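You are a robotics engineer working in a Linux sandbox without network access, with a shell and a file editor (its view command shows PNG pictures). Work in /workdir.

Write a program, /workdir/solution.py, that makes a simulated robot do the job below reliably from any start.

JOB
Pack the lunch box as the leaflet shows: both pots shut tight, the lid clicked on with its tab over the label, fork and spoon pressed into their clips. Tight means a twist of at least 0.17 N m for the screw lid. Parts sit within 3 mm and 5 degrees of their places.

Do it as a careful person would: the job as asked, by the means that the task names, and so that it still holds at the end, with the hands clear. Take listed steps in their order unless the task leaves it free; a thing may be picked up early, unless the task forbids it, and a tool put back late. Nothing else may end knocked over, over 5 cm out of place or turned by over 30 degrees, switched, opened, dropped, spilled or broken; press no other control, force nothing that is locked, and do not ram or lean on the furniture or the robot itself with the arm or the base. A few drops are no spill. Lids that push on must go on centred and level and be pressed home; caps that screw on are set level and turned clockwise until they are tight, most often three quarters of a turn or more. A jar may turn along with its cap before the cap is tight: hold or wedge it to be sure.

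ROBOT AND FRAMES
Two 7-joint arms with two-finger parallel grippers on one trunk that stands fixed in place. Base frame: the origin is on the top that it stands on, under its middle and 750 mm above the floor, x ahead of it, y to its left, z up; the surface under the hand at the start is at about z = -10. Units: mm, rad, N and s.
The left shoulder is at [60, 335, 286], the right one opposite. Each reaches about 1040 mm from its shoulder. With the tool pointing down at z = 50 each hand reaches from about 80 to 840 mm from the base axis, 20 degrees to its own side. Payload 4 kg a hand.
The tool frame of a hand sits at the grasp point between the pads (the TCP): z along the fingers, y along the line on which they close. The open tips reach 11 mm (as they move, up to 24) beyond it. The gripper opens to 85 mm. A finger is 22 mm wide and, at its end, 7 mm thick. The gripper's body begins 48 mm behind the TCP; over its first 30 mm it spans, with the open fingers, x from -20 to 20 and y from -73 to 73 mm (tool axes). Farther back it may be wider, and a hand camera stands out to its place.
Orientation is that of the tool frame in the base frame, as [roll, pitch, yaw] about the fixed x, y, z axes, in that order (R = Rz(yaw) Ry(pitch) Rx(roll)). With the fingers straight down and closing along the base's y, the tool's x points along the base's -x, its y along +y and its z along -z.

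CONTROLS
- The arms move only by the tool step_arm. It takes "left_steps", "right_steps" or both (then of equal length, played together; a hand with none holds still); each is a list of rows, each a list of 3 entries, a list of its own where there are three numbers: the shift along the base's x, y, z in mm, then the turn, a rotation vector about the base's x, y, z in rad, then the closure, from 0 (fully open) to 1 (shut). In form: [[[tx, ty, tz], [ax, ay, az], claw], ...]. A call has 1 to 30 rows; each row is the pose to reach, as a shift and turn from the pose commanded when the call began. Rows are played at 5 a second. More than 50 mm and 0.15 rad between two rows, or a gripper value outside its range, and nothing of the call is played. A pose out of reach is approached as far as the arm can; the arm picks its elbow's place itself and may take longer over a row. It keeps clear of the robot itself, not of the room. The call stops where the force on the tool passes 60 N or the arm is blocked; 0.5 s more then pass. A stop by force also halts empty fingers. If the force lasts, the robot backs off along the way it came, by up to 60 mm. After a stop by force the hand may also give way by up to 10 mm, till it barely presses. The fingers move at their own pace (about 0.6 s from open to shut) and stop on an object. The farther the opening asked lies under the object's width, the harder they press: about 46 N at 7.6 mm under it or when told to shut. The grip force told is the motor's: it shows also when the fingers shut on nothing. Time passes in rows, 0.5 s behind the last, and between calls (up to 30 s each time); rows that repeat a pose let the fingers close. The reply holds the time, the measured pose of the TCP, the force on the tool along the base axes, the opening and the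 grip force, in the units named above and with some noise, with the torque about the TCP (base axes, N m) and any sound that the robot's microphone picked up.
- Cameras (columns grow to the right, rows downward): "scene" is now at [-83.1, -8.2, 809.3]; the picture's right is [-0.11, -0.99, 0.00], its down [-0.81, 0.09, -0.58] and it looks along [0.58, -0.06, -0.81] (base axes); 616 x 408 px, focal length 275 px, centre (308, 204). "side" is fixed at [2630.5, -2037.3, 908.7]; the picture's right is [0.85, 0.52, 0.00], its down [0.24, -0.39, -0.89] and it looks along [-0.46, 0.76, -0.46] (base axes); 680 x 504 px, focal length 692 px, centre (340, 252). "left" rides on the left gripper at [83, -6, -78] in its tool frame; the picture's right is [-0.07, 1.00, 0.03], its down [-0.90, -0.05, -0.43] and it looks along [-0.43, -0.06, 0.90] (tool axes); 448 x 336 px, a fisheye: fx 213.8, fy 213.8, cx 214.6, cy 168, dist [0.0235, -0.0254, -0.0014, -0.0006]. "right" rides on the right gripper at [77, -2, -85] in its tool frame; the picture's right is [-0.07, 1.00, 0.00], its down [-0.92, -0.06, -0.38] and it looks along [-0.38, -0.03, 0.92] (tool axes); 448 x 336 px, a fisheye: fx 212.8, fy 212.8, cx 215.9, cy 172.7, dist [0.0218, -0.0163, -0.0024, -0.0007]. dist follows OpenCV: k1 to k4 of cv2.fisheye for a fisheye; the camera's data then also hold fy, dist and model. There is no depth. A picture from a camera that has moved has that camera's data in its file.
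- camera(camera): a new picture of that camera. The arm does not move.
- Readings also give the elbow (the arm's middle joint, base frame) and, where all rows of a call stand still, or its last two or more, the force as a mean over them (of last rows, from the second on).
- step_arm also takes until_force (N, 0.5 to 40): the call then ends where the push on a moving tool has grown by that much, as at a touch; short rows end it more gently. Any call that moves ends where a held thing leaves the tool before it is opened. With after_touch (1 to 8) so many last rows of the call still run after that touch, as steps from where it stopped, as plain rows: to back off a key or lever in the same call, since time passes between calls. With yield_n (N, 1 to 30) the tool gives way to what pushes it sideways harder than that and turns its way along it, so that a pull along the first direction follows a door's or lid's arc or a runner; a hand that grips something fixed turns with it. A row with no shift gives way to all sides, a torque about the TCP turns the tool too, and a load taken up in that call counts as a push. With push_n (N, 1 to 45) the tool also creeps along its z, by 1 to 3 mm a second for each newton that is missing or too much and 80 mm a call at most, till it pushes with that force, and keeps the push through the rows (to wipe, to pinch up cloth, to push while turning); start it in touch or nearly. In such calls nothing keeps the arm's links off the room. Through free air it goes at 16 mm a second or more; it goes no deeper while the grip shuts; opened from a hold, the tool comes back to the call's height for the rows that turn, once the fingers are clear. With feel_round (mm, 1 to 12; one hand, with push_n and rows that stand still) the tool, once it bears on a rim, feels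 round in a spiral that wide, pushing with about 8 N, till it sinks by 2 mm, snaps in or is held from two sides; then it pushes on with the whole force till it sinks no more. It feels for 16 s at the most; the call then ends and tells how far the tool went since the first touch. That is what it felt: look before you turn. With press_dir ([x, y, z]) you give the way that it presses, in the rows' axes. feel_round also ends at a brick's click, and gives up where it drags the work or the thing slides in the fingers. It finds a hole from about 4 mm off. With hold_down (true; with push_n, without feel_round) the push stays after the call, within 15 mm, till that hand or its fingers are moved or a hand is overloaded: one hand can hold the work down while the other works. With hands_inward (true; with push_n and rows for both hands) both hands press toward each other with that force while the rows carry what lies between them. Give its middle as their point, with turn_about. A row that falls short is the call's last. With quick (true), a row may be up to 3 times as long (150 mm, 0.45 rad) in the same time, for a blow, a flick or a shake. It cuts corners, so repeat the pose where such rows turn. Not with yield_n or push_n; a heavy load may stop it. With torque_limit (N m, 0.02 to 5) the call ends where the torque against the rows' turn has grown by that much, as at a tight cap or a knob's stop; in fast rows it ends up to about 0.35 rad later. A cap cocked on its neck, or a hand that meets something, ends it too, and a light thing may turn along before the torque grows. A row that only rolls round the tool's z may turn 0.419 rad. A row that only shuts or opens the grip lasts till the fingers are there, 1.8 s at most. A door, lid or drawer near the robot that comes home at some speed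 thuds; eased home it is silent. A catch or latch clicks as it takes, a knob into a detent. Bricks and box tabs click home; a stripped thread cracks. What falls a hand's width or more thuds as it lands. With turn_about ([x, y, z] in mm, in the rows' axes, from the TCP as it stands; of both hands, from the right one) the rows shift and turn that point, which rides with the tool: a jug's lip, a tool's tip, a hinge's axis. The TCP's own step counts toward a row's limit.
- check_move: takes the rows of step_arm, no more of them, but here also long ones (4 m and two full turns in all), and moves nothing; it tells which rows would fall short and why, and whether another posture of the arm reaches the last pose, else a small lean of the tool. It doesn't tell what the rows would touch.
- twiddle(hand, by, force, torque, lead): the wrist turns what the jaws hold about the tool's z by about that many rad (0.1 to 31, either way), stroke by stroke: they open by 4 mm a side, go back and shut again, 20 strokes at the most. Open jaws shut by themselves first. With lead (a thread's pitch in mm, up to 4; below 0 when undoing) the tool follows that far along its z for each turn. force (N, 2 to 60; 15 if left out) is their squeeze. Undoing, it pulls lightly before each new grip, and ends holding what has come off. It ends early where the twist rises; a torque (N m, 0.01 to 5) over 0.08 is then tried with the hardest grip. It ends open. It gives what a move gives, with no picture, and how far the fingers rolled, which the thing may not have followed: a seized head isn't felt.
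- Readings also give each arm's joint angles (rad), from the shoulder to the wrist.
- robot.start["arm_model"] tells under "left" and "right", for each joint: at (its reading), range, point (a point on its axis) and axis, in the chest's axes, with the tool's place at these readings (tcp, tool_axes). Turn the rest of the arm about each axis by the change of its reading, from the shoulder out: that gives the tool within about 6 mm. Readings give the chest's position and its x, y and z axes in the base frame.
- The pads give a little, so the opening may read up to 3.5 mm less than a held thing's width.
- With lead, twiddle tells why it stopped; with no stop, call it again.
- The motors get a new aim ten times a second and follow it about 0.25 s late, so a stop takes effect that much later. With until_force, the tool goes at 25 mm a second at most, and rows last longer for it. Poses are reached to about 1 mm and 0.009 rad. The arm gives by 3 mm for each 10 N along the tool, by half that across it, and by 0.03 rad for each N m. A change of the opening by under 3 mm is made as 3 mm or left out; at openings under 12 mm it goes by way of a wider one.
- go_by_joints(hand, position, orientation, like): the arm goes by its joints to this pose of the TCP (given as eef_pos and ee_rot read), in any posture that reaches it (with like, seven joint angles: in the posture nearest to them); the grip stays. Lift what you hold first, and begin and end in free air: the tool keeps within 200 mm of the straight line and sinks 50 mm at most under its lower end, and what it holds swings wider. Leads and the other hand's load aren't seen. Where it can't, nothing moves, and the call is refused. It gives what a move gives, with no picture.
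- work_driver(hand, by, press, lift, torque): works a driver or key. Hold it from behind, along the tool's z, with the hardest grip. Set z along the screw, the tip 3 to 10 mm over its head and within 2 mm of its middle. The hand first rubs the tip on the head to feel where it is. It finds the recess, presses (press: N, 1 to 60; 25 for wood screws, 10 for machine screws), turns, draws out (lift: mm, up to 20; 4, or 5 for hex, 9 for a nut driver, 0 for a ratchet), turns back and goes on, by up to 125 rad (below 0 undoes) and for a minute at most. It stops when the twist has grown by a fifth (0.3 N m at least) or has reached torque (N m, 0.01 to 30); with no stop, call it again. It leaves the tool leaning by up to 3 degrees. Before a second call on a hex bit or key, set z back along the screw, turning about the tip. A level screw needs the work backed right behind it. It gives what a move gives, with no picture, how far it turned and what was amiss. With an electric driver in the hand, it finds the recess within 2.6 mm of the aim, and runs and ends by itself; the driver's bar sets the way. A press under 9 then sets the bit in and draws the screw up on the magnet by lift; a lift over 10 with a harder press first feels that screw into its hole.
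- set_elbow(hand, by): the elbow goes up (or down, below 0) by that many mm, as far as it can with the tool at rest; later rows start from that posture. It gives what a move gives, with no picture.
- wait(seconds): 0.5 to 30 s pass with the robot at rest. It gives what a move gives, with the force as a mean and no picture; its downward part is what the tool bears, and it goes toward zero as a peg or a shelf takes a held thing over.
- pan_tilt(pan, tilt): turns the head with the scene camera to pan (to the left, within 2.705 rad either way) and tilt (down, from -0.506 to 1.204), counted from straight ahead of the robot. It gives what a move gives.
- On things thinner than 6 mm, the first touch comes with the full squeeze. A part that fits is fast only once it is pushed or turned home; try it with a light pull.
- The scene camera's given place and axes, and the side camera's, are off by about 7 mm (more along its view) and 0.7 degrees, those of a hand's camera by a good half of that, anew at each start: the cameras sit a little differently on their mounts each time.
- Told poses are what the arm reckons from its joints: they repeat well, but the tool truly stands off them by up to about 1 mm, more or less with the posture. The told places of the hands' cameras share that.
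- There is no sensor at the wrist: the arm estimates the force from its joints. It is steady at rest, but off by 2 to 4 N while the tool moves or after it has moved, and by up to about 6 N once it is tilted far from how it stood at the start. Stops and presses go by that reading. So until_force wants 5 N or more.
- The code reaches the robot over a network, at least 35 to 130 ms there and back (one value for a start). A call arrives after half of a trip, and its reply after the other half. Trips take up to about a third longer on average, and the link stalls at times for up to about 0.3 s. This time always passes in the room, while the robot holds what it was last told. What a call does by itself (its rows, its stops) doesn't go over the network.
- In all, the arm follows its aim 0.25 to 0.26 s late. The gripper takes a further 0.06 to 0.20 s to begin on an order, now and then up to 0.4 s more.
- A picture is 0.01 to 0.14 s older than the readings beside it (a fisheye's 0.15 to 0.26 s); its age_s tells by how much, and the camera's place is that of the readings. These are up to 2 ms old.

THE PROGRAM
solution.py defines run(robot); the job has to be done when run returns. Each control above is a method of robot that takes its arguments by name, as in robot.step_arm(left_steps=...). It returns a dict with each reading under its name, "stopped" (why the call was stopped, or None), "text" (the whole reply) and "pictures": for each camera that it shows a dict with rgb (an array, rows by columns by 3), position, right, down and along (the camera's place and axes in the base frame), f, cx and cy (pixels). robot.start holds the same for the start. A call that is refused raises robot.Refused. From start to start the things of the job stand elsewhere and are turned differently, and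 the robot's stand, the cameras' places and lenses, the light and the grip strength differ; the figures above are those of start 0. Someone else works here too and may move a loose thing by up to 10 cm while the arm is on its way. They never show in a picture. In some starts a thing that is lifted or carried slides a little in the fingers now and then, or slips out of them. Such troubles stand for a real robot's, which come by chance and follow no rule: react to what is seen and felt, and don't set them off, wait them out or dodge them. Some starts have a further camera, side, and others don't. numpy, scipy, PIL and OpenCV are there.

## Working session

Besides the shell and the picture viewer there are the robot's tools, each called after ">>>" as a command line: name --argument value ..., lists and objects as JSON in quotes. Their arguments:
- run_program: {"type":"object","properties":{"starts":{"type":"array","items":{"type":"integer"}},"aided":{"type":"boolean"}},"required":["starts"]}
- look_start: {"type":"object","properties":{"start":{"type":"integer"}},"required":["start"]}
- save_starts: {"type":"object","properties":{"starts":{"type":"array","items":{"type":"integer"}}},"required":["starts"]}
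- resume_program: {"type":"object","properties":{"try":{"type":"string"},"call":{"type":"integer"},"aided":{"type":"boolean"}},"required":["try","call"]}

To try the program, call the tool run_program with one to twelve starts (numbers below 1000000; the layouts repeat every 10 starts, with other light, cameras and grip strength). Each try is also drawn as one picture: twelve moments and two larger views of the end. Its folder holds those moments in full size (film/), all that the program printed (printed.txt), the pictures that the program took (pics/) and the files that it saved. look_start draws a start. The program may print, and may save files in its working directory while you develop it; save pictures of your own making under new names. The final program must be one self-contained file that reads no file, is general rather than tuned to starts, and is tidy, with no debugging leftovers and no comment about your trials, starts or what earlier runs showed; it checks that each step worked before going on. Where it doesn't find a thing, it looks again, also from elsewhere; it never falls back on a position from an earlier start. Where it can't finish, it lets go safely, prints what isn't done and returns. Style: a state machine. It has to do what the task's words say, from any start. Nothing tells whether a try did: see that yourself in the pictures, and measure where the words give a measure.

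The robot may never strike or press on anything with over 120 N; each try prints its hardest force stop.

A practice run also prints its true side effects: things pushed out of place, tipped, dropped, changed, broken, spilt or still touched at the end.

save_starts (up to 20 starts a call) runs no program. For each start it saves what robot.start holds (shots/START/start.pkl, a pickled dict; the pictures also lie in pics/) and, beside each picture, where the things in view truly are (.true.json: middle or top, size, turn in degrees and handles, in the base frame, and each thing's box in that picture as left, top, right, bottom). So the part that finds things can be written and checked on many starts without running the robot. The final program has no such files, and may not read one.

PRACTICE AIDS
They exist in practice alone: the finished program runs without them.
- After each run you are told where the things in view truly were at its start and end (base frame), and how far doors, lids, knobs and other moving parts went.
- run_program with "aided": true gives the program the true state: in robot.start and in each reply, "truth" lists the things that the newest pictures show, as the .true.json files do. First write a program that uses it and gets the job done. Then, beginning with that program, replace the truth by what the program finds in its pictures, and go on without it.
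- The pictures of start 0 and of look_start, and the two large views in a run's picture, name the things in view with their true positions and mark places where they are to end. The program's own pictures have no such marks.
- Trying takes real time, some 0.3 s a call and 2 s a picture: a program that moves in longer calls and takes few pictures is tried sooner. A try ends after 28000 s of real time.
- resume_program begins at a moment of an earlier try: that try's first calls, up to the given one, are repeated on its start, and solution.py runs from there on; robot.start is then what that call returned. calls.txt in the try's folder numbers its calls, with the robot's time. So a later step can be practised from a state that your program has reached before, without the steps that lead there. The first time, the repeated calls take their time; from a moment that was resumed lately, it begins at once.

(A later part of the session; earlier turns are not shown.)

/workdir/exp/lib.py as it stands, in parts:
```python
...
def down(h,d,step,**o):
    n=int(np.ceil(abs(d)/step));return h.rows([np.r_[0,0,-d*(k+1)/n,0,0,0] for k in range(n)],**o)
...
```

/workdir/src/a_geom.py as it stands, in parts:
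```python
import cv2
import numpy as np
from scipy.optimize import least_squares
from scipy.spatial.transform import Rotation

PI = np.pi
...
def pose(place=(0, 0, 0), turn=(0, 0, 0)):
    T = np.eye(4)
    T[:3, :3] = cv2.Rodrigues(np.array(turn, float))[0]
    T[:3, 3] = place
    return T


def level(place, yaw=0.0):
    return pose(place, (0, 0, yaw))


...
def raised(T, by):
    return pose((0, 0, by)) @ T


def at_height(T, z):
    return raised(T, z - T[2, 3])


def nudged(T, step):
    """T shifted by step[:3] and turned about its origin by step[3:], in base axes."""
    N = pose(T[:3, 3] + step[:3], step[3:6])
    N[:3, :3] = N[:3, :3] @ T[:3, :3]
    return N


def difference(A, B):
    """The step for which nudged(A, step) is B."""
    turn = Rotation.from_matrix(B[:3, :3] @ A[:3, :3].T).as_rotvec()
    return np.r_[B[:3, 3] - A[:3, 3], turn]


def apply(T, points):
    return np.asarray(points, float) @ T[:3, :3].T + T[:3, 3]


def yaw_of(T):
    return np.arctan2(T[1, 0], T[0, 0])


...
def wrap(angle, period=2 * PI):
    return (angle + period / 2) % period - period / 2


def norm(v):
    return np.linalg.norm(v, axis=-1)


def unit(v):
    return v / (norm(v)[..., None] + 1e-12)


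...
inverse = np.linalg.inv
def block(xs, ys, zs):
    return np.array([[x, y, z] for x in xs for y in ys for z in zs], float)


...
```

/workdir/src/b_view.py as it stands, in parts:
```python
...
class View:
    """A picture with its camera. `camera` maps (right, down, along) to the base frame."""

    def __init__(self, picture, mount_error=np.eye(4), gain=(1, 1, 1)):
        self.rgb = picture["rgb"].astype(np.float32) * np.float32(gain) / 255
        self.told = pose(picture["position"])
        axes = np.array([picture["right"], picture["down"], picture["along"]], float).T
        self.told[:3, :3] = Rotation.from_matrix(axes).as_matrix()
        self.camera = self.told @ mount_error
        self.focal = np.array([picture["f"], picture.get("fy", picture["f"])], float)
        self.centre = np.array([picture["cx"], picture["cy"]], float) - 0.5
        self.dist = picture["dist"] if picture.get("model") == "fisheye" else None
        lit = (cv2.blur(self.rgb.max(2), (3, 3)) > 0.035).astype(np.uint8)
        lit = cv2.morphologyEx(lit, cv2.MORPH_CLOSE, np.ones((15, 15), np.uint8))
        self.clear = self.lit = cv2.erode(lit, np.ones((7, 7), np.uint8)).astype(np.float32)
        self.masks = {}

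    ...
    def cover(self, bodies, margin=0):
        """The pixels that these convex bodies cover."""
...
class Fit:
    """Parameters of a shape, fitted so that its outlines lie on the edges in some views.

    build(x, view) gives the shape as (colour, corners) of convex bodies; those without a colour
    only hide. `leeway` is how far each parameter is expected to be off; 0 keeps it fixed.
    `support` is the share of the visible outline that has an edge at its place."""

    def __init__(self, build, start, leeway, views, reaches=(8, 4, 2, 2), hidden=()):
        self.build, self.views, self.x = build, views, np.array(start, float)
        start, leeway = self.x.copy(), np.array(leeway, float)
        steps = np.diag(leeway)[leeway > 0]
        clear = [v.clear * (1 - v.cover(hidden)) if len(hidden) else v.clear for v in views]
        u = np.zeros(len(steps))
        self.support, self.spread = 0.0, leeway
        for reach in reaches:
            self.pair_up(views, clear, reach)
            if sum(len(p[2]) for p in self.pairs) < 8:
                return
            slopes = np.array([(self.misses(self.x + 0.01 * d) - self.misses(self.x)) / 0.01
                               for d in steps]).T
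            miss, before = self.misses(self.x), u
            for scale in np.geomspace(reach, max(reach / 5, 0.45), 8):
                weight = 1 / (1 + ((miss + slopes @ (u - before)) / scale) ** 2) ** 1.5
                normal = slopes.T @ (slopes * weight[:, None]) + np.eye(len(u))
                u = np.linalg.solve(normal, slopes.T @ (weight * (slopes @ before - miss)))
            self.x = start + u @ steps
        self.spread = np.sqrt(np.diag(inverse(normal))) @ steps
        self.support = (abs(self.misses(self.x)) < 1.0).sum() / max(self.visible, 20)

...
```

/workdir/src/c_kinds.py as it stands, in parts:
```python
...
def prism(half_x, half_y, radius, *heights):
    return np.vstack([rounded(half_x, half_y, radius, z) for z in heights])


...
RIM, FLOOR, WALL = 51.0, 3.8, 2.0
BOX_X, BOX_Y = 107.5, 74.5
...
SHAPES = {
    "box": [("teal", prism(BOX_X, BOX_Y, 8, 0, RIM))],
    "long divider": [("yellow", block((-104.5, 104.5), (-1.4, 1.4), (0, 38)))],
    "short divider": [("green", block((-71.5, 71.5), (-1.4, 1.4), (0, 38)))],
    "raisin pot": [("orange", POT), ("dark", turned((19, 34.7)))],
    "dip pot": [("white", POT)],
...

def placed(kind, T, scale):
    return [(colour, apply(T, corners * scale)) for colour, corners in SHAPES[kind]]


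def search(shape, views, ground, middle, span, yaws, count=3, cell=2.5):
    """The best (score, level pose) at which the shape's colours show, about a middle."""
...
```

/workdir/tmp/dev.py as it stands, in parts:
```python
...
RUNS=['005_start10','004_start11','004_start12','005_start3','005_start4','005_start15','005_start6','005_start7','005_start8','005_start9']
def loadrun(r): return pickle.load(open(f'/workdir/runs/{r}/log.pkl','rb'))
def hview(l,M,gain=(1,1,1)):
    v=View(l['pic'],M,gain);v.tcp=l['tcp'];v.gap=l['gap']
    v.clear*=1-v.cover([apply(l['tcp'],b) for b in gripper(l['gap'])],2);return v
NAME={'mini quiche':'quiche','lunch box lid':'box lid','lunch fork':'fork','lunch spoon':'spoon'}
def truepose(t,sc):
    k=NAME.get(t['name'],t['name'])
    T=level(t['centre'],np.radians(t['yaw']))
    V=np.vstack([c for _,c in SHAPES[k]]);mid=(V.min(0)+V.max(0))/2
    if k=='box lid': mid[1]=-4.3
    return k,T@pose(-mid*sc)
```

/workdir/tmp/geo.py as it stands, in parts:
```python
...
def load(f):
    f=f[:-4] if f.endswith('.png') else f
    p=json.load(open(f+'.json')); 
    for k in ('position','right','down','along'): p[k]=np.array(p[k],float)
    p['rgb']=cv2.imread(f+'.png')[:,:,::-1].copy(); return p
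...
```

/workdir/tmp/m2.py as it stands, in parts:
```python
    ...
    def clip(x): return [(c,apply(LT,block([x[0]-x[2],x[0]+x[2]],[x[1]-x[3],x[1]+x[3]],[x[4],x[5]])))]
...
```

```bash
cd /workdir && python3 - <<'E'
s=open('src/a_geom.py').read()
s=s.replace('''import cv2
import numpy as np
from scipy.optimize import least_squares
from scipy.spatial.transform import Rotation
''','''"""Packs the lunch box in the order of its leaflet.

A state machine (Packer) takes each part through locate, grasp, carry, seat, release, fasten and
check. All places come from the cameras: the known shapes of the set are searched for by colour
and then fitted to the edges in the pictures of the hand cameras, which are first calibrated on
the box itself. Seats, snaps and the twist of the screw lid are checked by touch and by sound.
"""

from collections import namedtuple
from enum import Enum, auto

import cv2
import numpy as np
from scipy.spatial import ConvexHull
from scipy.spatial.transform import Rotation
''')
open('src/a_geom.py','w').write(s)

s=open('src/c_kinds.py').read()
a=s.index('def placed')
s=s[:a]+'''# period: the turn after which the part looks the same; 0 if it is round.
# width: across the fingers; shut, loose: the openings that hold it and let it go.
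# tips: the height of the finger tips over its underside; offsets: where along it to take it.
# top, spread: the height on which the tips press or drag it, and their opening for that.
# push: the force in N that seats it; 0 for what is only set down.
Handling = namedtuple("Handling", "period width shut loose tips offsets top spread push")
HANDLING = {
    "box": Handling(PI, 0, 0, 0, 0, (), RIM, 0, 0),
    "long divider": Handling(PI, 2.8, 0, 14, 20, (12, -12), 38, 0, 10),
    "short divider": Handling(PI, 2.8, 0, 14, 20, (19, -19), 38, 0, 10),
    "raisin pot": Handling(0, 44, 34.5, 47, 25, (0,), 34.7, 30, 0),
    "dip pot": Handling(0, 44, 33.5, 47, 25, (0,), 34.7, 30, 0),
    "screw lid": Handling(0, 48, 0, 53, 3.5, (0,), 11.2, 28, 7),
    "snap lid": Handling(0, 48, 0, 53, 3.5, (0,), 11.2, 28, 10),
    "baking cup": Handling(0, 53, 36, 47, 6, (0,), 1.5, 0, 0),
    "quiche": Handling(0, 47, 42, 51, 19, (0,), 25.2, 24, 0),
    "clementine": Handling(0, 50, 46, 53, 16, (0,), 37, 14, 0),
    "ice pack": Handling(PI, 51, 44, 55, 16, (0,), 24.4, 26, 0),
    "box lid": Handling(2 * PI, 13, 0, 28, 14, (0,), 27.4, 0, 10),
    "fork": Handling(2 * PI, 11, 0, 22, 1, (0,), 8, 0, 8),
    "spoon": Handling(2 * PI, 11, 0, 22, 1, (0,), 8, 0, 8),
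}


class Part:
    """A part with its place on its base, which is another part or else the box."""

    def __init__(self, kind, place, yaw=0.0, base=None, fastening=None, proud=0.0):
        self.kind, self.how = kind, HANDLING[kind]
        self.place, self.yaw, self.base = np.array(place, float), yaw, base
        self.fastening, self.proud = fastening, proud  # proud: its height until it is fastened
        self.pose = None  # in the base frame
        self.home = None  # where it last stood on the board
        self.packed = self.fast = self.done = False
        self.troubles = 0


def leaflet():
    """The parts in the order and at the places that the leaflet shows."""
    left, right, front, back = -70.5, 70.5, -36.5, 36.5
    dividers = [Part("long divider", (0, 0, FLOOR))]
    dividers += [Part("short divider", (x, 0, FLOOR), PI / 2) for x in (-35, 35)]
    pots = [Part("raisin pot", (left, front, FLOOR)), Part("dip pot", (left, back, FLOOR))]
    caps = [Part("screw lid", (0, 0, 26.2), base=pots[0], fastening="screw", proud=8),
            Part("snap lid", (0, 0, 26), base=pots[1], fastening="snap", proud=1.5)]
    cups = [Part("baking cup", (0, y, FLOOR)) for y in (front, back)]
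    quiches = [Part("quiche", (0, 0, 1.5), base=cup) for cup in cups]
    sides = [Part("ice pack", (right, front, FLOOR)), Part("clementine", (right, back, FLOOR))]
    lid = Part("box lid", (0, 0, 43.5), fastening="snap", proud=1.5)
    cutlery = [Part(kind, (-23.5, y, 15.9), base=lid, fastening="snap", proud=1.5)
               for kind, y in (("fork", -44), ("spoon", 44))]
    return dividers + pots + caps + cups + quiches + sides + [lid] + cutlery


'''+s[a:]
open('src/c_kinds.py','w').write(s)
E
cat > src/e_hand.py <<'E'


# ---------------------------------------------------------------------------
# The arms
# ---------------------------------------------------------------------------

class Trouble(Exception):
    """A step did not go as it should."""


class Link:
    """The robot, with its newest readings and a count of the snaps that it has heard."""

    def __init__(self, robot):
        self.robot, self.readings, self.snaps = robot, dict(robot.start), 0

    def call(self, control, **arguments):
        try:
            reply = getattr(self.robot, control)(**arguments)
        except self.robot.Refused as refusal:
            raise Trouble(f"{control} was refused: {refusal}")
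        self.readings.update(reply)
        for line in reply.get("text", "").splitlines():
            self.snaps += line.startswith("heard") and ("snap" in line or "click" in line)
        return reply


def tip_reach(gap):
    """How far the finger tips lie beyond the TCP at this opening."""
    return np.sqrt(57.5 ** 2 - (gap / 2 - 5.5) ** 2) - 33.0


def gripper(gap):
    """The gripper as convex bodies in the tool frame; the two pads come first."""
    y, z = gap / 2, tip_reach(gap)

    def bar(half_width, *section):
        return np.array([(x, y + out, z - up) for x in (-half_width, half_width) for out, up in section])

    pad = prism(11, 18.75, 4.8, y, y + 6.6)[:, [0, 2, 1]] + (0, 0, z - 18.75)
    bracket = bar(7.5, (6.6, 4), (9.7, 6.2), (13.5, 11), (13.5, 46), (6.6, 46))
    knuckle = np.vstack([bar(19.5, (1.5, 44.5), (7.5, 38.5), (11.7, 40.3), (13.5, 44.5), (13.5, 50)),
                         block((-19.5, 19.5), (6, 20), (-83, -72))])
    lever = np.vstack([bar(14, (13, 45), (31, 45), (31, 57)), block((-14, 14), (25, 68), (-85,))])
    palm = block((-38, 38), (-40, 40), (-140, -65))
    return [body * (1, side, 1) for body in (pad, bracket, knuckle, lever) for side in (1, -1)] + [palm]


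class Hand:
    OPEN = 85.0
    NEAREST = 245.0  # from shoulder to wrist, with the elbow fully bent
    STIFFNESS = np.array([1, 1, 1, 1, 0.25, 0.25, 0.25]) * 1e6  # of the joints, in N mm / rad

    def __init__(self, link, side):
        self.link, self.side = link, side
        self.sign = 1 if side == "left" else -1
        self.model = link.readings["arm_model"][side]
        joints = np.array(self.model["point"], float)
        self.shoulder = np.r_[joints[0, :2], joints[1, 2]] + link.readings["chest position"]
        self.length = norm(joints[3] - joints[1]) + norm(joints[5] - joints[3])
        self.wrist = norm(self.model["tcp"] - joints[5])
        self.asked = min(self.gap, self.OPEN)
        self.mount_error = np.eye(4)
        self.unloaded, self.strain = 0.0, np.zeros(6)

    def read(self, name):
        return np.array(self.link.readings[f"{self.side}_{name}"], float)

    @property
    def tcp(self):
        return pose(self.read("eef_pos"), Rotation.from_euler("xyz", self.read("ee_rot")).as_rotvec())

    @property
    def gap(self):
        return float(self.read("finger_gap"))

    @property
    def push(self):
        return self.read("ft_force")[2] - self.unloaded

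    def look(self):
        picture = self.link.call("camera", camera=self.side)["pictures"][self.side]
        view = View(picture, self.mount_error)
        view.tcp, view.fingers = self.tcp, [apply(self.tcp, body) for body in gripper(self.gap)]
        view.clear = view.lit * (1 - view.cover(view.fingers, 2))
        return view

    # Reach

    def spare_reach(self, T):
        distance = norm(T[:3, 3] - self.wrist * T[:3, 2] - self.shoulder)
        return min(self.length - distance, distance - self.NEAREST)

    def within_reach(self, T):
        """The pose, shifted along the line from the shoulder as far as it has to be."""
        out = np.r_[unit((T[:3, 3] - self.shoulder)[:2]), 0]
        shifted = [pose(d * out) @ T for d in sorted(range(-400, 101, 5), key=abs)]
        return next((S for S in shifted if self.spare_reach(S) > 15), T)

    def bearing(self, place):
        return np.arctan2(place[1] - self.shoulder[1], place[0] - self.shoulder[0])

    def winding(self, T):
        """About how far the last joint stands from its middle at this pose, anticlockwise."""
        return wrap(yaw_of(T) - self.bearing(T[:3, 3]))

    def lift_elbow(self):
        if abs(self.read("joint angles")[2]) > 0.5:
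            self.link.call("set_elbow", hand=self.side, by=150)

    # Moves through the air

    def rows(self, steps, **options):
        """Plays these steps from the present aim; gives why the call was stopped, or ''."""
        claw = float(np.clip(1 - self.asked / self.OPEN, 0, 1))
        rows = [[list(map(float, s[:3])), list(map(float, s[3:])), claw] for s in steps]
        reply = self.link.call("step_arm", **{f"{self.side}_steps": rows}, **options)
        if reply["stopped"]:
            self.strain = np.zeros(6)
        return reply["stopped"] or ""

    def line(self, step, count, **options):
        count = int(np.clip(np.ceil(count), 1, 30))
        return self.rows([np.array(step, float) * (k + 1) / count for k in range(count)], **options)

    def path(self, goals, pace):
        """Poses that lead through the goals, never turning the last joint across its end."""
        poses, now = [], self.tcp
        wound = -self.sign * self.read("joint angles")[6]
        wound += wrap(self.winding(now) - wound)
        for goal in goals:
            spin = self.winding(goal) - wound + self.bearing(goal[:3, 3]) - self.bearing(now[:3, 3])
            if abs(wrap(spin)) < 0.2 and norm((goal - now)[:2, 3]) < 30:
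                spin = wrap(spin)
            step = difference(nudged(now, np.r_[0, 0, 0, 0, 0, spin]), goal)
            lean = level((0, 0, 0), -spin)[:3, :3] @ step[3:]
            rows = max(norm(step[:3]) / pace, (abs(spin) + norm(lean)) / 0.145)
            speeds = np.r_[0.4, np.ones(max(int(np.ceil(rows - 0.8)), 0)), 0.4]
            for t in np.cumsum(speeds) / speeds.sum():
                poses.append(nudged(nudged(now, t * np.r_[step[:3], lean]), np.r_[0, 0, 0, 0, 0, t * spin]))
            wound += spin - self.bearing(goal[:3, 3]) + self.bearing(now[:3, 3])
            now = goal
        return poses

    def go(self, *goals, gap=None, pace=45):
        """Through free air along these poses."""
        self.asked = self.asked if gap is None else gap
        poses, origin = self.path(goals, pace), self.tcp
        while poses:
            stopped = self.rows([difference(origin, T) for T in poses[:21]])
            if stopped and "left the tool" not in stopped:
                raise Trouble(f"the {self.side} arm was stopped: {stopped}")
            if stopped:
                misses = [difference(self.tcp, T) * (1, 1, 1, 100, 100, 100) for T in poses[:21]]
                reached = int(np.argmin(norm(np.array(misses))))
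                origin, poses = self.tcp, poses[reached:]
            else:
                origin, poses = poses[:21][-1], poses[21:]
        miss = difference(self.tcp, goals[-1])
        if norm(miss[:3]) > 15 or norm(miss[3:]) > 0.08:
            raise Trouble(f"the {self.side} arm fell short by {norm(miss[:3]):.0f} mm")

    def travel(self, goal, height, gap=None, pace=45):
        """To the goal, crossing at this height at least."""
        ends = [at_height(T, height) for T in (self.tcp, goal) if T[2, 3] < height - 3]
        if gap is not None and self.tcp[2, 3] < height - 25:
            self.go(ends.pop(0), pace=20)
        self.go(*ends, goal, gap=gap, pace=pace)

    def settle(self, goal):
        """Takes out the small error that a move leaves."""
        for _ in range(3):
            miss = difference(self.tcp, goal)
            if norm(miss[:3]) < 0.5 and norm(miss[3:]) < 0.005:
                break
            self.line(miss, max(norm(miss[:3]) / 10, norm(miss[3:]) / 0.1))

    def set_gap(self, gap):
        self.asked = gap
        self.rows([np.zeros(6)])

    # Moves in touch

    def lower(self, goal, pace=5.0, force=8):
        """Straight to the goal, unless something is met first; tells whether it was."""
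        self.unloaded = self.read("ft_force")[2]
        step = difference(self.tcp, goal)
        return "force" in self.line(step, norm(step[:3]) / pace, until_force=force)

    def give(self):
        """The step of the aim that adds a newton of push straight down and none sideways."""
        T, place, columns = pose(self.link.readings["chest position"]), self.tcp[:3, 3], []
        for point, axis, angle in zip(np.array(self.model["point"]), np.array(self.model["axis"]),
                                      self.read("joint angles") - self.model["at"]):
            turning = T[:3, :3] @ axis
            columns.append(np.r_[np.cross(turning, place - apply(T, point)), turning])
            T = T @ pose(point, angle * axis) @ pose(-point)
        jacobian = np.array(columns).T
        return -jacobian @ (jacobian[2] / self.STIFFNESS) - (0, 0, 0.28, 0, 0, 0)

    def press(self, force, lowest):
        """From a touch, pushes down till the force is reached, a snap is heard or the TCP is
        at the lowest height."""
        snaps = self.link.snaps
        for _ in range(12):
            missing, before = force - self.push, self.push
            if missing < 1.5 or self.link.snaps > snaps or self.tcp[2, 3] < lowest:
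                break
            step = self.give() * min(0.9 * missing, 12)
            self.strain += step
            self.line(step, -step[2] / 2.5)
            # Where the work gave way, the arm did not bend as the step had allowed for.
            spare = step - self.give() * (self.push - before)
            if spare[2] < -2.5 and self.strain.any():
                self.strain -= spare
                self.line(-spare * (1, 1, 0, 1, 1, 1), 1)

    def ease_off(self, lift=0.0):
        """Takes the push away as it was built up, and then rises."""
        back, self.strain = -self.strain, np.zeros(6)
        steps = list(np.linspace(0, back, int(back[2] / 6) + 2)[1:])
        goal = raised(self.tcp, lift)
        if self.rows(steps + [back + (0, 0, h, 0, 0, 0) for h in np.arange(4, lift + 4, 4)]) and lift:
            self.go(goal, pace=10)
E
cat > src/f_bench.py <<'E'


# ---------------------------------------------------------------------------
# What is known of the board and the things on it
# ---------------------------------------------------------------------------

class Bench:
    CRUISE = 115.0  # height of the TCP over the board at which an empty hand clears everything

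    def __init__(self):
        self.parts = leaflet()
        self.lid = next(part for part in self.parts if part.kind == "box lid")
        self.box, self.scale = None, 1.0
        self.backdrop = None

    @property
    def ground(self):
        return self.box[2, 3]

    @property
    def cruise(self):
        return self.ground + self.CRUISE

    def bodies(self, kind, T):
        return [(colour, apply(T, corners * self.scale)) for colour, corners in SHAPES[kind]]

    def corners(self, kind, T):
        return np.vstack([corners for _, corners in self.bodies(kind, T)])

    def goal(self, part, ideal=False):
        """The part's place on its base as that stands now or, if ideal, as it should stand."""
        base = self.box if part.base is None else self.goal(part.base, True) if ideal else part.base.pose
        return base @ level(part.place * self.scale, part.yaw)

    def nearest_goal(self, part, T, ideal=False):
        """Of the goals that look alike, the one that is turned least from T."""
        goal, period = self.goal(part, ideal), part.how.period
        turn = yaw_of(T) - yaw_of(goal)
        return goal @ level((0, 0, 0), turn - (wrap(turn, period) if period else 0))

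    def move_box(self, box):
        for part in self.parts:
            if part.packed:
                part.pose = box @ inverse(self.box) @ part.pose
        self.box = box

    def over_box(self, place, margin=0):
        return (abs(apply(inverse(self.box), place)[:2]) < np.array([BOX_X, BOX_Y]) * self.scale + margin).all()

    def walls(self):
        """The walls of the box and the dividers in it, as (pose, corners); y is across each."""
        walls = []
        for k, (half, out) in enumerate(((BOX_X, BOX_Y), (BOX_Y, BOX_X)) * 2):
            T = self.box @ level((0, 0, 0), k * PI / 2) @ pose((0, out * self.scale, 0))
            walls.append((T, apply(T, block((-half, half), (-WALL, 0), (0, RIM)) * self.scale)))
        return walls + [(part.pose, self.corners(part.kind, part.pose))
                        for part in self.parts if part.packed and "divider" in part.kind]

    def screens(self, view, T):
        """The walls that stand between the camera and a part."""
        if T[2, 3] > self.ground + 40 * self.scale:
            return []
        between = []
        for wall, corners in self.walls():
            eye, part = apply(inverse(wall), [view.eye, T[:3, 3]])[:, 1]
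            if eye * part < 0 and abs(part) > 8:
                between.append(corners)
        return between

    def obstacles(self, but):
        """What a hand may meet on its way down, each as the planes of a convex body."""
        bodies = [corners for _, corners in self.walls()[:4]] + [self.backdrop]
        for part in self.parts:
            if part.pose is not None and part not in but:
                bodies += [np.vstack([corners, corners * (1, 1, 0) + (0, 0, self.ground - 1)])
                           for _, corners in self.bodies(part.kind, part.pose)]
        return [np.unique(ConvexHull(corners).equations.round(4), axis=0) for corners in bodies]

    def mark_backdrop(self):
        """The leaflet leans back from somewhere behind the rearmost part."""
        rear = max(apply(inverse(self.box), self.corners(part.kind, part.pose))[:, 1].max()
                   for part in self.parts if part.pose is not None)
        section = ((rear + 8, 0), (rear + 133, 250), (rear + 200, 250), (rear + 200, 0))
        self.backdrop = apply(self.box, [(x, y, z) for x in (-300, 300) for y, z in section])

    # Measuring

    def refine(self, kind, T, views, leeway=5.0, hidden=()):
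        """The pose of a thing that lies near T, and how well the views bear it out."""
        turn = 0.016 * leeway if HANDLING[kind].period else 0
        lying_loose = kind in ("fork", "spoon") and not self.over_box(T[:3, 3])
        lift, pitch = (3, 0.05) if lying_loose else (0, 0)
        fit = Fit(lambda x, view: self.bodies(kind, T @ pose(x[:3], x[3:])), np.zeros(6),
                  (leeway, leeway, lift, 0, pitch, turn), views, (8, 4, 2, 2) if leeway > 2 else (4, 2, 2),
                  lambda view: list(hidden) + (self.screens(view, T) if kind != "box" else []))
        return T @ pose(fit.x[:3], fit.x[3:]), fit.support

    def candidates(self, kind, views, middle, span, height=0.0, count=4):
        """Poses about a middle at which the thing may lie, as (merit, pose)."""
        period = HANDLING[kind].period
        radius = norm(self.corners(kind, np.eye(4))[:, :2]).max()
        yaws = np.arange(0, period, min(0.2, 5 / radius)) if period else [0]
        height += 6 if kind in ("fork", "spoon") else 0
        found = []
        for score, T in search(self.bodies(kind, np.eye(4)), views, self.ground + height, middle, span, yaws, count):
            if score > 0.05:
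                T, support = self.refine(kind, T, views)
                found.append((support * np.sqrt(score), T))
        return found
E
python3 - <<'E'
s=open('/workdir/src/b_view.py').read()
s=s.replace("def __init__(self, picture, mount_error=np.eye(4), gain=(1, 1, 1)):","def __init__(self, picture, mount_error=np.eye(4)):").replace(" * np.float32(gain) / 255"," / 255")
s=s.replace("reaches=(8, 4, 2, 2), hidden=()):","reaches, hidden=lambda view: []):")
s=s.replace("clear = [v.clear * (1 - v.cover(hidden)) if len(hidden) else v.clear for v in views]","clear = [view.clear * (1 - view.cover(hidden(view))) for view in views]")
s=s.replace("    only hide. `leeway`","    only hide, as do the bodies from hidden(view). `leeway`")
open('/workdir/src/b_view.py','w').write(s)
s=open('/workdir/tmp/dev.py').read()
s=s.replace("v=View(l['pic'],M,gain)","v=View(l['pic'],M)").replace("v.clear*=1-v.cover([apply(l['tcp'],b) for b in gripper(l['gap'])],2)","v.fingers=[apply(l['tcp'],b) for b in gripper(l['gap'])];v.clear=v.lit*(1-v.cover(v.fingers,2))")
open('/workdir/tmp/dev.py','w').write(s)
E
cd tmp && cat > t9.py <<'E'
from dev import *
import collections
CAL=pickle.load(open('cal2.pkl','rb'));R=collections.defaultdict(list)
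t0=time.time()
for r in RUNS:
  D=loadrun(r);b=Bench();b.box=D['box'];b.scale=D['scale']
  V=[]
  for s in('left','right'):
    LL=[l for l in D['log'] if l['side']==s];V+=[hview(LL[k],CAL[r,s]) for k in (1,3)]
  for kind in SHAPES:
    if kind=='box':continue
    TT=[truepose(t,b.scale) for t in D['truth']]
    C=b.candidates(kind,V,b.box[:3,3],480)
    def who(T):
        k,P=min(TT,key=lambda kp:norm((kp[1]-T)[:2,3]));return k if norm((P-T)[:2,3])<12 else 'none'
    good=[m for m,T in C if who(T)==kind];n=sum(k==kind for k,_ in TT);bad=max([(m,who(T)) for m,T in C if who(T)!=kind]+[(0,'')])
    R[kind].append('%2d/%2d%-4s'%(100*min(good) if len(good)>=n else 0,100*bad[0],bad[1][:3] if bad[0]>.15 else ''))
for k in R: print(f'{k:14s}',' '.join(R[k]))
print((time.time()-t0)/10)
E
python3 t9.py
```

```text
long divider   79/23non  61/17non  44/18non  74/21non  52/15non  79/23non  39/13     84/22non  53/18non  71/24non 
short divider  84/23non  84/23non  77/27non  80/23non  81/26non  67/24non  71/20non  72/22non  73/22non  72/24non 
raisin pot     43/26cle   0/18cle   0/23cle  42/28cle  26/17cle  43/19cle   0/14     44/15cle  28/27cle  35/26cle 
dip pot        60/28non  29/18non  32/16non  51/22non   0/15non   0/16non   0/21non   0/21non  33/ 7     59/ 0    
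screw lid      56/64bak  20/ 8     90/21bak  81/ 1     23/ 1     84/48bak  19/21bak  95/42bak  18/ 1     21/ 0    
snap lid       69/33ice  69/ 9     66/31ice  92/11     24/ 4     21/ 0     68/18ice  12/ 0     78/15ice  24/ 5    
baking cup     53/ 0     27/19scr  71/17scr  79/12     49/13     13/ 2     45/ 2     39/ 0     19/ 0     76/15scr 
quiche         76/37cle   0/38cle  58/14     48/39cle  58/41cle  66/35cle   0/33rai  45/38rai  72/15non  73/52rai 
clementine     84/21rai  58/ 3     32/16rai  63/20rai  24/ 5     90/28qui  42/ 8     70/17rai  49/ 9     69/20rai 
ice pack       91/11     91/10     93/15sna  92/16sna  94/17sna  89/12     68/16sna  79/14     82/17sna  60/15sna 
box lid        56/ 2     51/ 2     56/ 5     64/ 2     57/ 3     54/ 2     55/ 1     60/ 2     57/ 5     64/ 2    
fork           49/34non  90/47non  87/36non  87/36non  74/39non  60/40non  75/39non  68/45non  74/38non  41/53non 
spoon          73/19non  80/15non  92/15non  85/17non  93/16non  71/15non  77/14     71/16non  73/17non  72/18non 
3.257456922531128
```

```bash
cd /workdir && ls && ls src exp tmp runs && cat build.sh && cat src/a_geom.py src/b_view.py
```

```text
__pycache__
build.sh
exp
explib.py
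pics
runs
shots
solution.py
src
start0
tmp
exp:
collect.py
e1.py
e2.py
e3.py
e4.py
e5.py
e6.py
lib.py

runs:
002_start0
003_start0
004_start11
004_start12
005_start10
005_start15
005_start3
005_start4
005_start6
005_start7
005_start8
005_start9
006_start0
007_start0
008_start0
009_start0
010_start0
010_start12
010_start15
010_start3
010_start4
010_start7
010_start8
010_start9
011_start0
011_start10
011_start20
012_start0
012_start10
012_start20

src:
a_geom.py
b_view.py
c_kinds.py
e_hand.py
f_bench.py

tmp:
Q3.pkl
T3.pkl
ba.py
cal.pkl
cal2.pkl
col.py
dev.py
geo.py
m.png
m1.py
m2.py
m3.py
mont.py
ov0.png
ov1.png
t1.py
t2.py
t3.py
t4.py
t5.py
t6.py
t7.py
t8.py
t9.py
#!/bin/bash
# build.sh [experiment file]
cat /workdir/src/[a-z]_*.py $1 > /workdir/solution.py && python3 -m py_compile /workdir/solution.py; date
"""Packs the lunch box in the order of its leaflet.

A state machine (Packer) takes each part through locate, grasp, carry, seat, release, fasten and
check. All places come from the cameras: the known shapes of the set are searched for by colour
and then fitted to the edges in the pictures of the hand cameras, which are first calibrated on
the box itself. Seats, snaps and the twist of the screw lid are checked by touch and by sound.
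"""

from collections import namedtuple
from enum import Enum, auto

import cv2
import numpy as np
from scipy.spatial import ConvexHull
from scipy.spatial.transform import Rotation

PI = np.pi
UP = np.array([0.0, 0.0, 1.0])


# ---------------------------------------------------------------------------
# Geometry. A pose is a 4 x 4 matrix, in mm.
# ---------------------------------------------------------------------------

def pose(place=(0, 0, 0), turn=(0, 0, 0)):
    T = np.eye(4)
    T[:3, :3] = cv2.Rodrigues(np.array(turn, float))[0]
    T[:3, 3] = place
    return T


def level(place, yaw=0.0):
    return pose(place, (0, 0, yaw))


def hand_pose(place, yaw):
    """Fingers straight down, the camera standing out in the direction yaw."""
    return level(place, yaw) @ pose(turn=(PI, 0, 0))


def raised(T, by):
    return pose((0, 0, by)) @ T


def at_height(T, z):
    return raised(T, z - T[2, 3])


def nudged(T, step):
    """T shifted by step[:3] and turned about its origin by step[3:], in base axes."""
    N = pose(T[:3, 3] + step[:3], step[3:6])
    N[:3, :3] = N[:3, :3] @ T[:3, :3]
    return N


def difference(A, B):
    """The step for which nudged(A, step) is B."""
    turn = Rotation.from_matrix(B[:3, :3] @ A[:3, :3].T).as_rotvec()
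    return np.r_[B[:3, 3] - A[:3, 3], turn]


def apply(T, points):
    return np.asarray(points, float) @ T[:3, :3].T + T[:3, 3]


def yaw_of(T):
    return np.arctan2(T[1, 0], T[0, 0])


def tilt_of(T):
    return np.arccos(np.clip(T[2, 2], -1, 1))


def wrap(angle, period=2 * PI):
    return (angle + period / 2) % period - period / 2


def norm(v):
    return np.linalg.norm(v, axis=-1)


def unit(v):
    return v / (norm(v)[..., None] + 1e-12)


def ramp(v, zero, one):
    return np.clip((v - zero) / (one - zero), 0, 1)


inverse = np.linalg.inv


def block(xs, ys, zs):
    return np.array([[x, y, z] for x in xs for y in ys for z in zs], float)


def turned(*profile):
    """Corner points of a body of revolution, from (radius, height) pairs."""
    a = np.arange(40) * PI / 20
    return np.vstack([np.c_[r * np.cos(a), r * np.sin(a), np.full(40, z)] for r, z in profile])


def rounded(half_x, half_y, radius, z):
    """Corner points of a rectangle with round corners."""
    points = []
    for k, (sx, sy) in enumerate(((1, 1), (-1, 1), (-1, -1), (1, -1))):
        for a in (k + np.linspace(0, 1, 5)) * PI / 2:
            points.append((sx * (half_x - radius) + radius * np.cos(a),
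                           sy * (half_y - radius) + radius * np.sin(a), z))
    return np.array(points)


# ---------------------------------------------------------------------------
# Pictures
# ---------------------------------------------------------------------------

# Middle and half width of the hue in degrees, least saturation.
HUES = {"teal": (182, 28, 0.30), "yellow": (45, 13, 0.56), "green": (85, 22, 0.42),
        "orange": (26, 12, 0.60), "pink": (338, 17, 0.36), "red": (358, 12, 0.52),
        "blue": (219, 13, 0.42), "ice": (208, 17, 0.22), "purple": (272, 26, 0.24),
        "crust": (36, 16, 0.47)}


class View:
    """A picture with its camera. `camera` maps (right, down, along) to the base frame."""

    def __init__(self, picture, mount_error=np.eye(4)):
        self.rgb = picture["rgb"].astype(np.float32) / 255
        self.told = pose(picture["position"])
        axes = np.array([picture["right"], picture["down"], picture["along"]], float).T
        self.told[:3, :3] = Rotation.from_matrix(axes).as_matrix()
        self.camera = self.told @ mount_error
        self.focal = np.array([picture["f"], picture.get("fy", picture["f"])], float)
        self.centre = np.array([picture["cx"], picture["cy"]], float) - 0.5
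        self.dist = picture["dist"] if picture.get("model") == "fisheye" else None
        lit = (cv2.blur(self.rgb.max(2), (3, 3)) > 0.035).astype(np.uint8)
        lit = cv2.morphologyEx(lit, cv2.MORPH_CLOSE, np.ones((15, 15), np.uint8))
        self.clear = self.lit = cv2.erode(lit, np.ones((7, 7), np.uint8)).astype(np.float32)
        self.masks = {}

    @property
    def eye(self):
        return self.camera[:3, 3]

    def stretch(self, angle):
        k, s = self.dist, angle * angle
        return 1 + s * (k[0] + s * (k[1] + s * (k[2] + s * k[3])))

    def project(self, points):
        c = (np.asarray(points, float) - self.eye) @ self.camera[:3, :3]
        if self.dist is None:
            return self.centre + self.focal * c[..., :2] / np.maximum(c[..., 2:], 1)
        r = np.hypot(c[..., 0], c[..., 1]) + 1e-9
        angle = np.minimum(np.arctan2(r, c[..., 2]), 1.45)
        return self.centre + self.focal * c[..., :2] * (angle * self.stretch(angle) / r)[..., None]

    def own_rays(self, pixels):
        p = (np.asarray(pixels, float) - self.centre) / self.focal
        r = norm(p)[..., None] + 1e-12
        angle = np.arctan(r)
        if self.dist is not None:
            for _ in range(10):
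                angle = np.minimum(r / self.stretch(angle), 1.45)
        return np.concatenate([np.sin(angle) * p / r, np.cos(angle)], -1)

    def on_level(self, pixels, z):
        rays = self.own_rays(pixels) @ self.camera[:3, :3].T
        return self.eye + rays * (z - self.eye[2]) / np.minimum(rays[..., 2:], -1e-3)

    def mask(self, colour):
        """How much each pixel looks like the colour, from 0 to 1."""
        if colour not in self.masks:
            hsv = cv2.cvtColor(cv2.GaussianBlur(self.rgb, (0, 0), 0.6), cv2.COLOR_RGB2HSV)
            hue, saturation, value = cv2.split(hsv)
            if colour == "white":
                m = ramp(saturation, 0.27, 0.17) * ramp(value, 0.35, 0.6)
            elif colour == "not teal":
                m = 1 - self.mask("teal") * ramp(saturation * value, 0.06, 0.14)
            elif colour == "dark":
                m = ramp(saturation, 0.6, 0.45) * ramp(value, 0.42, 0.3)
            else:
                middle, half, least = HUES[colour]
                m = (ramp(abs(wrap(hue - middle, 360)), half + 4, half - 4)
                     * ramp(saturation, least - 0.08, least + 0.08) * ramp(value, 0.06, 0.14))
            self.masks[colour] = m.astype(np.float32)
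        return self.masks[colour]

    def outline(self, corners, spacing=2.5):
        """Points on the outline of a convex body: two corners each and the share of the second."""
        rays = corners - self.eye
        ahead = unit(unit(rays).mean(0))
        across = unit(np.cross(ahead, self.camera[:3, 1] + 0.01 * self.camera[:3, 0]))
        flat = rays @ np.c_[across, np.cross(ahead, across)] / np.maximum(rays @ ahead, 1)[:, None]
        i = cv2.convexHull(np.float32(flat * 200), returnPoints=False)[:, 0]
        j = np.roll(i, -1)
        run = np.r_[0, np.cumsum(norm(unit(rays[i]) - unit(rays[j])) * self.focal[0] + 1e-9)]
        at = np.arange(min(spacing, run[-1]) / 2, run[-1], spacing)
        k = np.searchsorted(run, at) - 1
        t = (at - run[k]) / (run[k + 1] - run[k])
        near, far = norm(rays[i[k]]), norm(rays[j[k]])
        return i[k], j[k], (t * near / (t * near + (1 - t) * far))[:, None]

    def cover(self, bodies, margin=0):
        """The pixels that these convex bodies cover."""
        covered = np.zeros(self.clear.shape, np.uint8)
        for corners in bodies:
            i, j, t = self.outline(corners)
            line = self.project(corners[i] * (1 - t) + corners[j] * t)
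            cv2.fillPoly(covered, [np.int32(np.round(line * 8))], 1, shift=3)
        kernel = np.ones((2 * abs(margin) + 1,) * 2, np.uint8)
        return (cv2.dilate if margin > 0 else cv2.erode)(covered, kernel)


def sample(image, pixels):
    pixels = np.float32(pixels)
    return cv2.remap(image, pixels[..., 0], pixels[..., 1], cv2.INTER_LINEAR)


def find_edges(view, clear, colour, pixels, normals, reach):
    """Where the colour ends along each outward normal: offsets in pixels, found, visible."""
    s = np.arange(-reach - 4, reach + 4.1, 0.5)
    line = pixels[:, None] + s[None, :, None] * normals[:, None]
    side = (normals[:, ::-1] * (0.9, -0.9))[:, None]
    rgb = sum(sample(view.rgb, line + k * side) for k in (-1, 0, 1)) / 3
    mask = sum(sample(view.mask(colour), line + k * side) for k in (-1, 0, 1)) / 3
    free = sample(clear, line) > 0.99
    k = np.arange(8, len(s) - 8)
    fall = sum(mask[:, k - d] - mask[:, k + d] for d in (2, 3, 4, 5)) / 4
    slope = norm(rgb[:, k + 1] - rgb[:, k - 1])
    score = fall * np.sqrt(slope) * np.exp(-0.5 * (s[k] / reach) ** 2)
    score *= free[:, k - 4] & free[:, k] & free[:, k + 4]
    best = score.argmax(1)
    rows = np.arange(len(pixels))
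    around = rgb[rows[:, None], k[best][:, None] + np.arange(-4, 5)]
    change = unit(around[:, 6:].mean(1) - around[:, :3].mean(1))
    weight = np.maximum(((around[:, 2:] - around[:, :-2]) * change[:, None]).sum(2), 0) ** 2 + 1e-12
    offset = s[k[best]] + weight @ np.arange(-1.5, 1.6, 0.5) / weight.sum(1)
    found = (fall[rows, best] > 0.25) & (score[rows, best] > 0.02)
    return offset, found, free[:, len(s) // 2]


class Fit:
    """Parameters of a shape, fitted so that its outlines lie on the edges in some views.

    build(x, view) gives the shape as (colour, corners) of convex bodies; those without a colour
    only hide, as do the bodies from hidden(view). `leeway` is how far each parameter is expected to be off; 0 keeps it fixed.
    `support` is the share of the visible outline that has an edge at its place."""

    def __init__(self, build, start, leeway, views, reaches, hidden=lambda view: []):
        self.build, self.views, self.x = build, views, np.array(start, float)
        start, leeway = self.x.copy(), np.array(leeway, float)
        steps = np.diag(leeway)[leeway > 0]
        clear = [view.clear * (1 - view.cover(hidden(view))) for view in views]
        u = np.zeros(len(steps))
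        self.support, self.spread = 0.0, leeway
        for reach in reaches:
            self.pair_up(views, clear, reach)
            if sum(len(p[2]) for p in self.pairs) < 8:
                return
            slopes = np.array([(self.misses(self.x + 0.01 * d) - self.misses(self.x)) / 0.01
                               for d in steps]).T
            miss, before = self.misses(self.x), u
            for scale in np.geomspace(reach, max(reach / 5, 0.45), 8):
                weight = 1 / (1 + ((miss + slopes @ (u - before)) / scale) ** 2) ** 1.5
                normal = slopes.T @ (slopes * weight[:, None]) + np.eye(len(u))
                u = np.linalg.solve(normal, slopes.T @ (weight * (slopes @ before - miss)))
            self.x = start + u @ steps
        self.spread = np.sqrt(np.diag(inverse(normal))) @ steps
        self.support = (abs(self.misses(self.x)) < 1.0).sum() / max(self.visible, 20)

    def pair_up(self, views, clear, reach):
        self.pairs, self.visible = [], 0
        for view, free in zip(views, clear):
            bodies = self.build(self.x, view)
            for n, (colour, corners) in enumerate(bodies):
                if colour is None:
                    continue
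                i, j, t = view.outline(corners)
                points = corners[i] * (1 - t) + corners[j] * t
                pixels = view.project(points)
                along = unit(view.project(points + 0.1 * unit(corners[j] - corners[i])) - pixels)
                normals = along[:, ::-1] * (1, -1)
                others = [b for m, (c, b) in enumerate(bodies) if m != n and c in (colour, None)]
                own = free * (1 - view.cover(others)) if others else free
                offset, ok, visible = find_edges(view, own, colour, pixels, normals, reach)
                edges = pixels + offset[:, None] * normals
                self.pairs.append((view, n, i[ok], j[ok], t[ok], edges[ok], normals[ok]))
                self.visible += visible.sum()

    def misses(self, x):
        bodies = {view: self.build(x, view) for view in self.views}
        out = []
        for view, n, i, j, t, edges, normals in self.pairs:
            corners = bodies[view][n][1]
            pixels = view.project(corners[i] * (1 - t) + corners[j] * t)
            out.append(((pixels - edges) * normals).sum(1))
        return np.concatenate(out)
```

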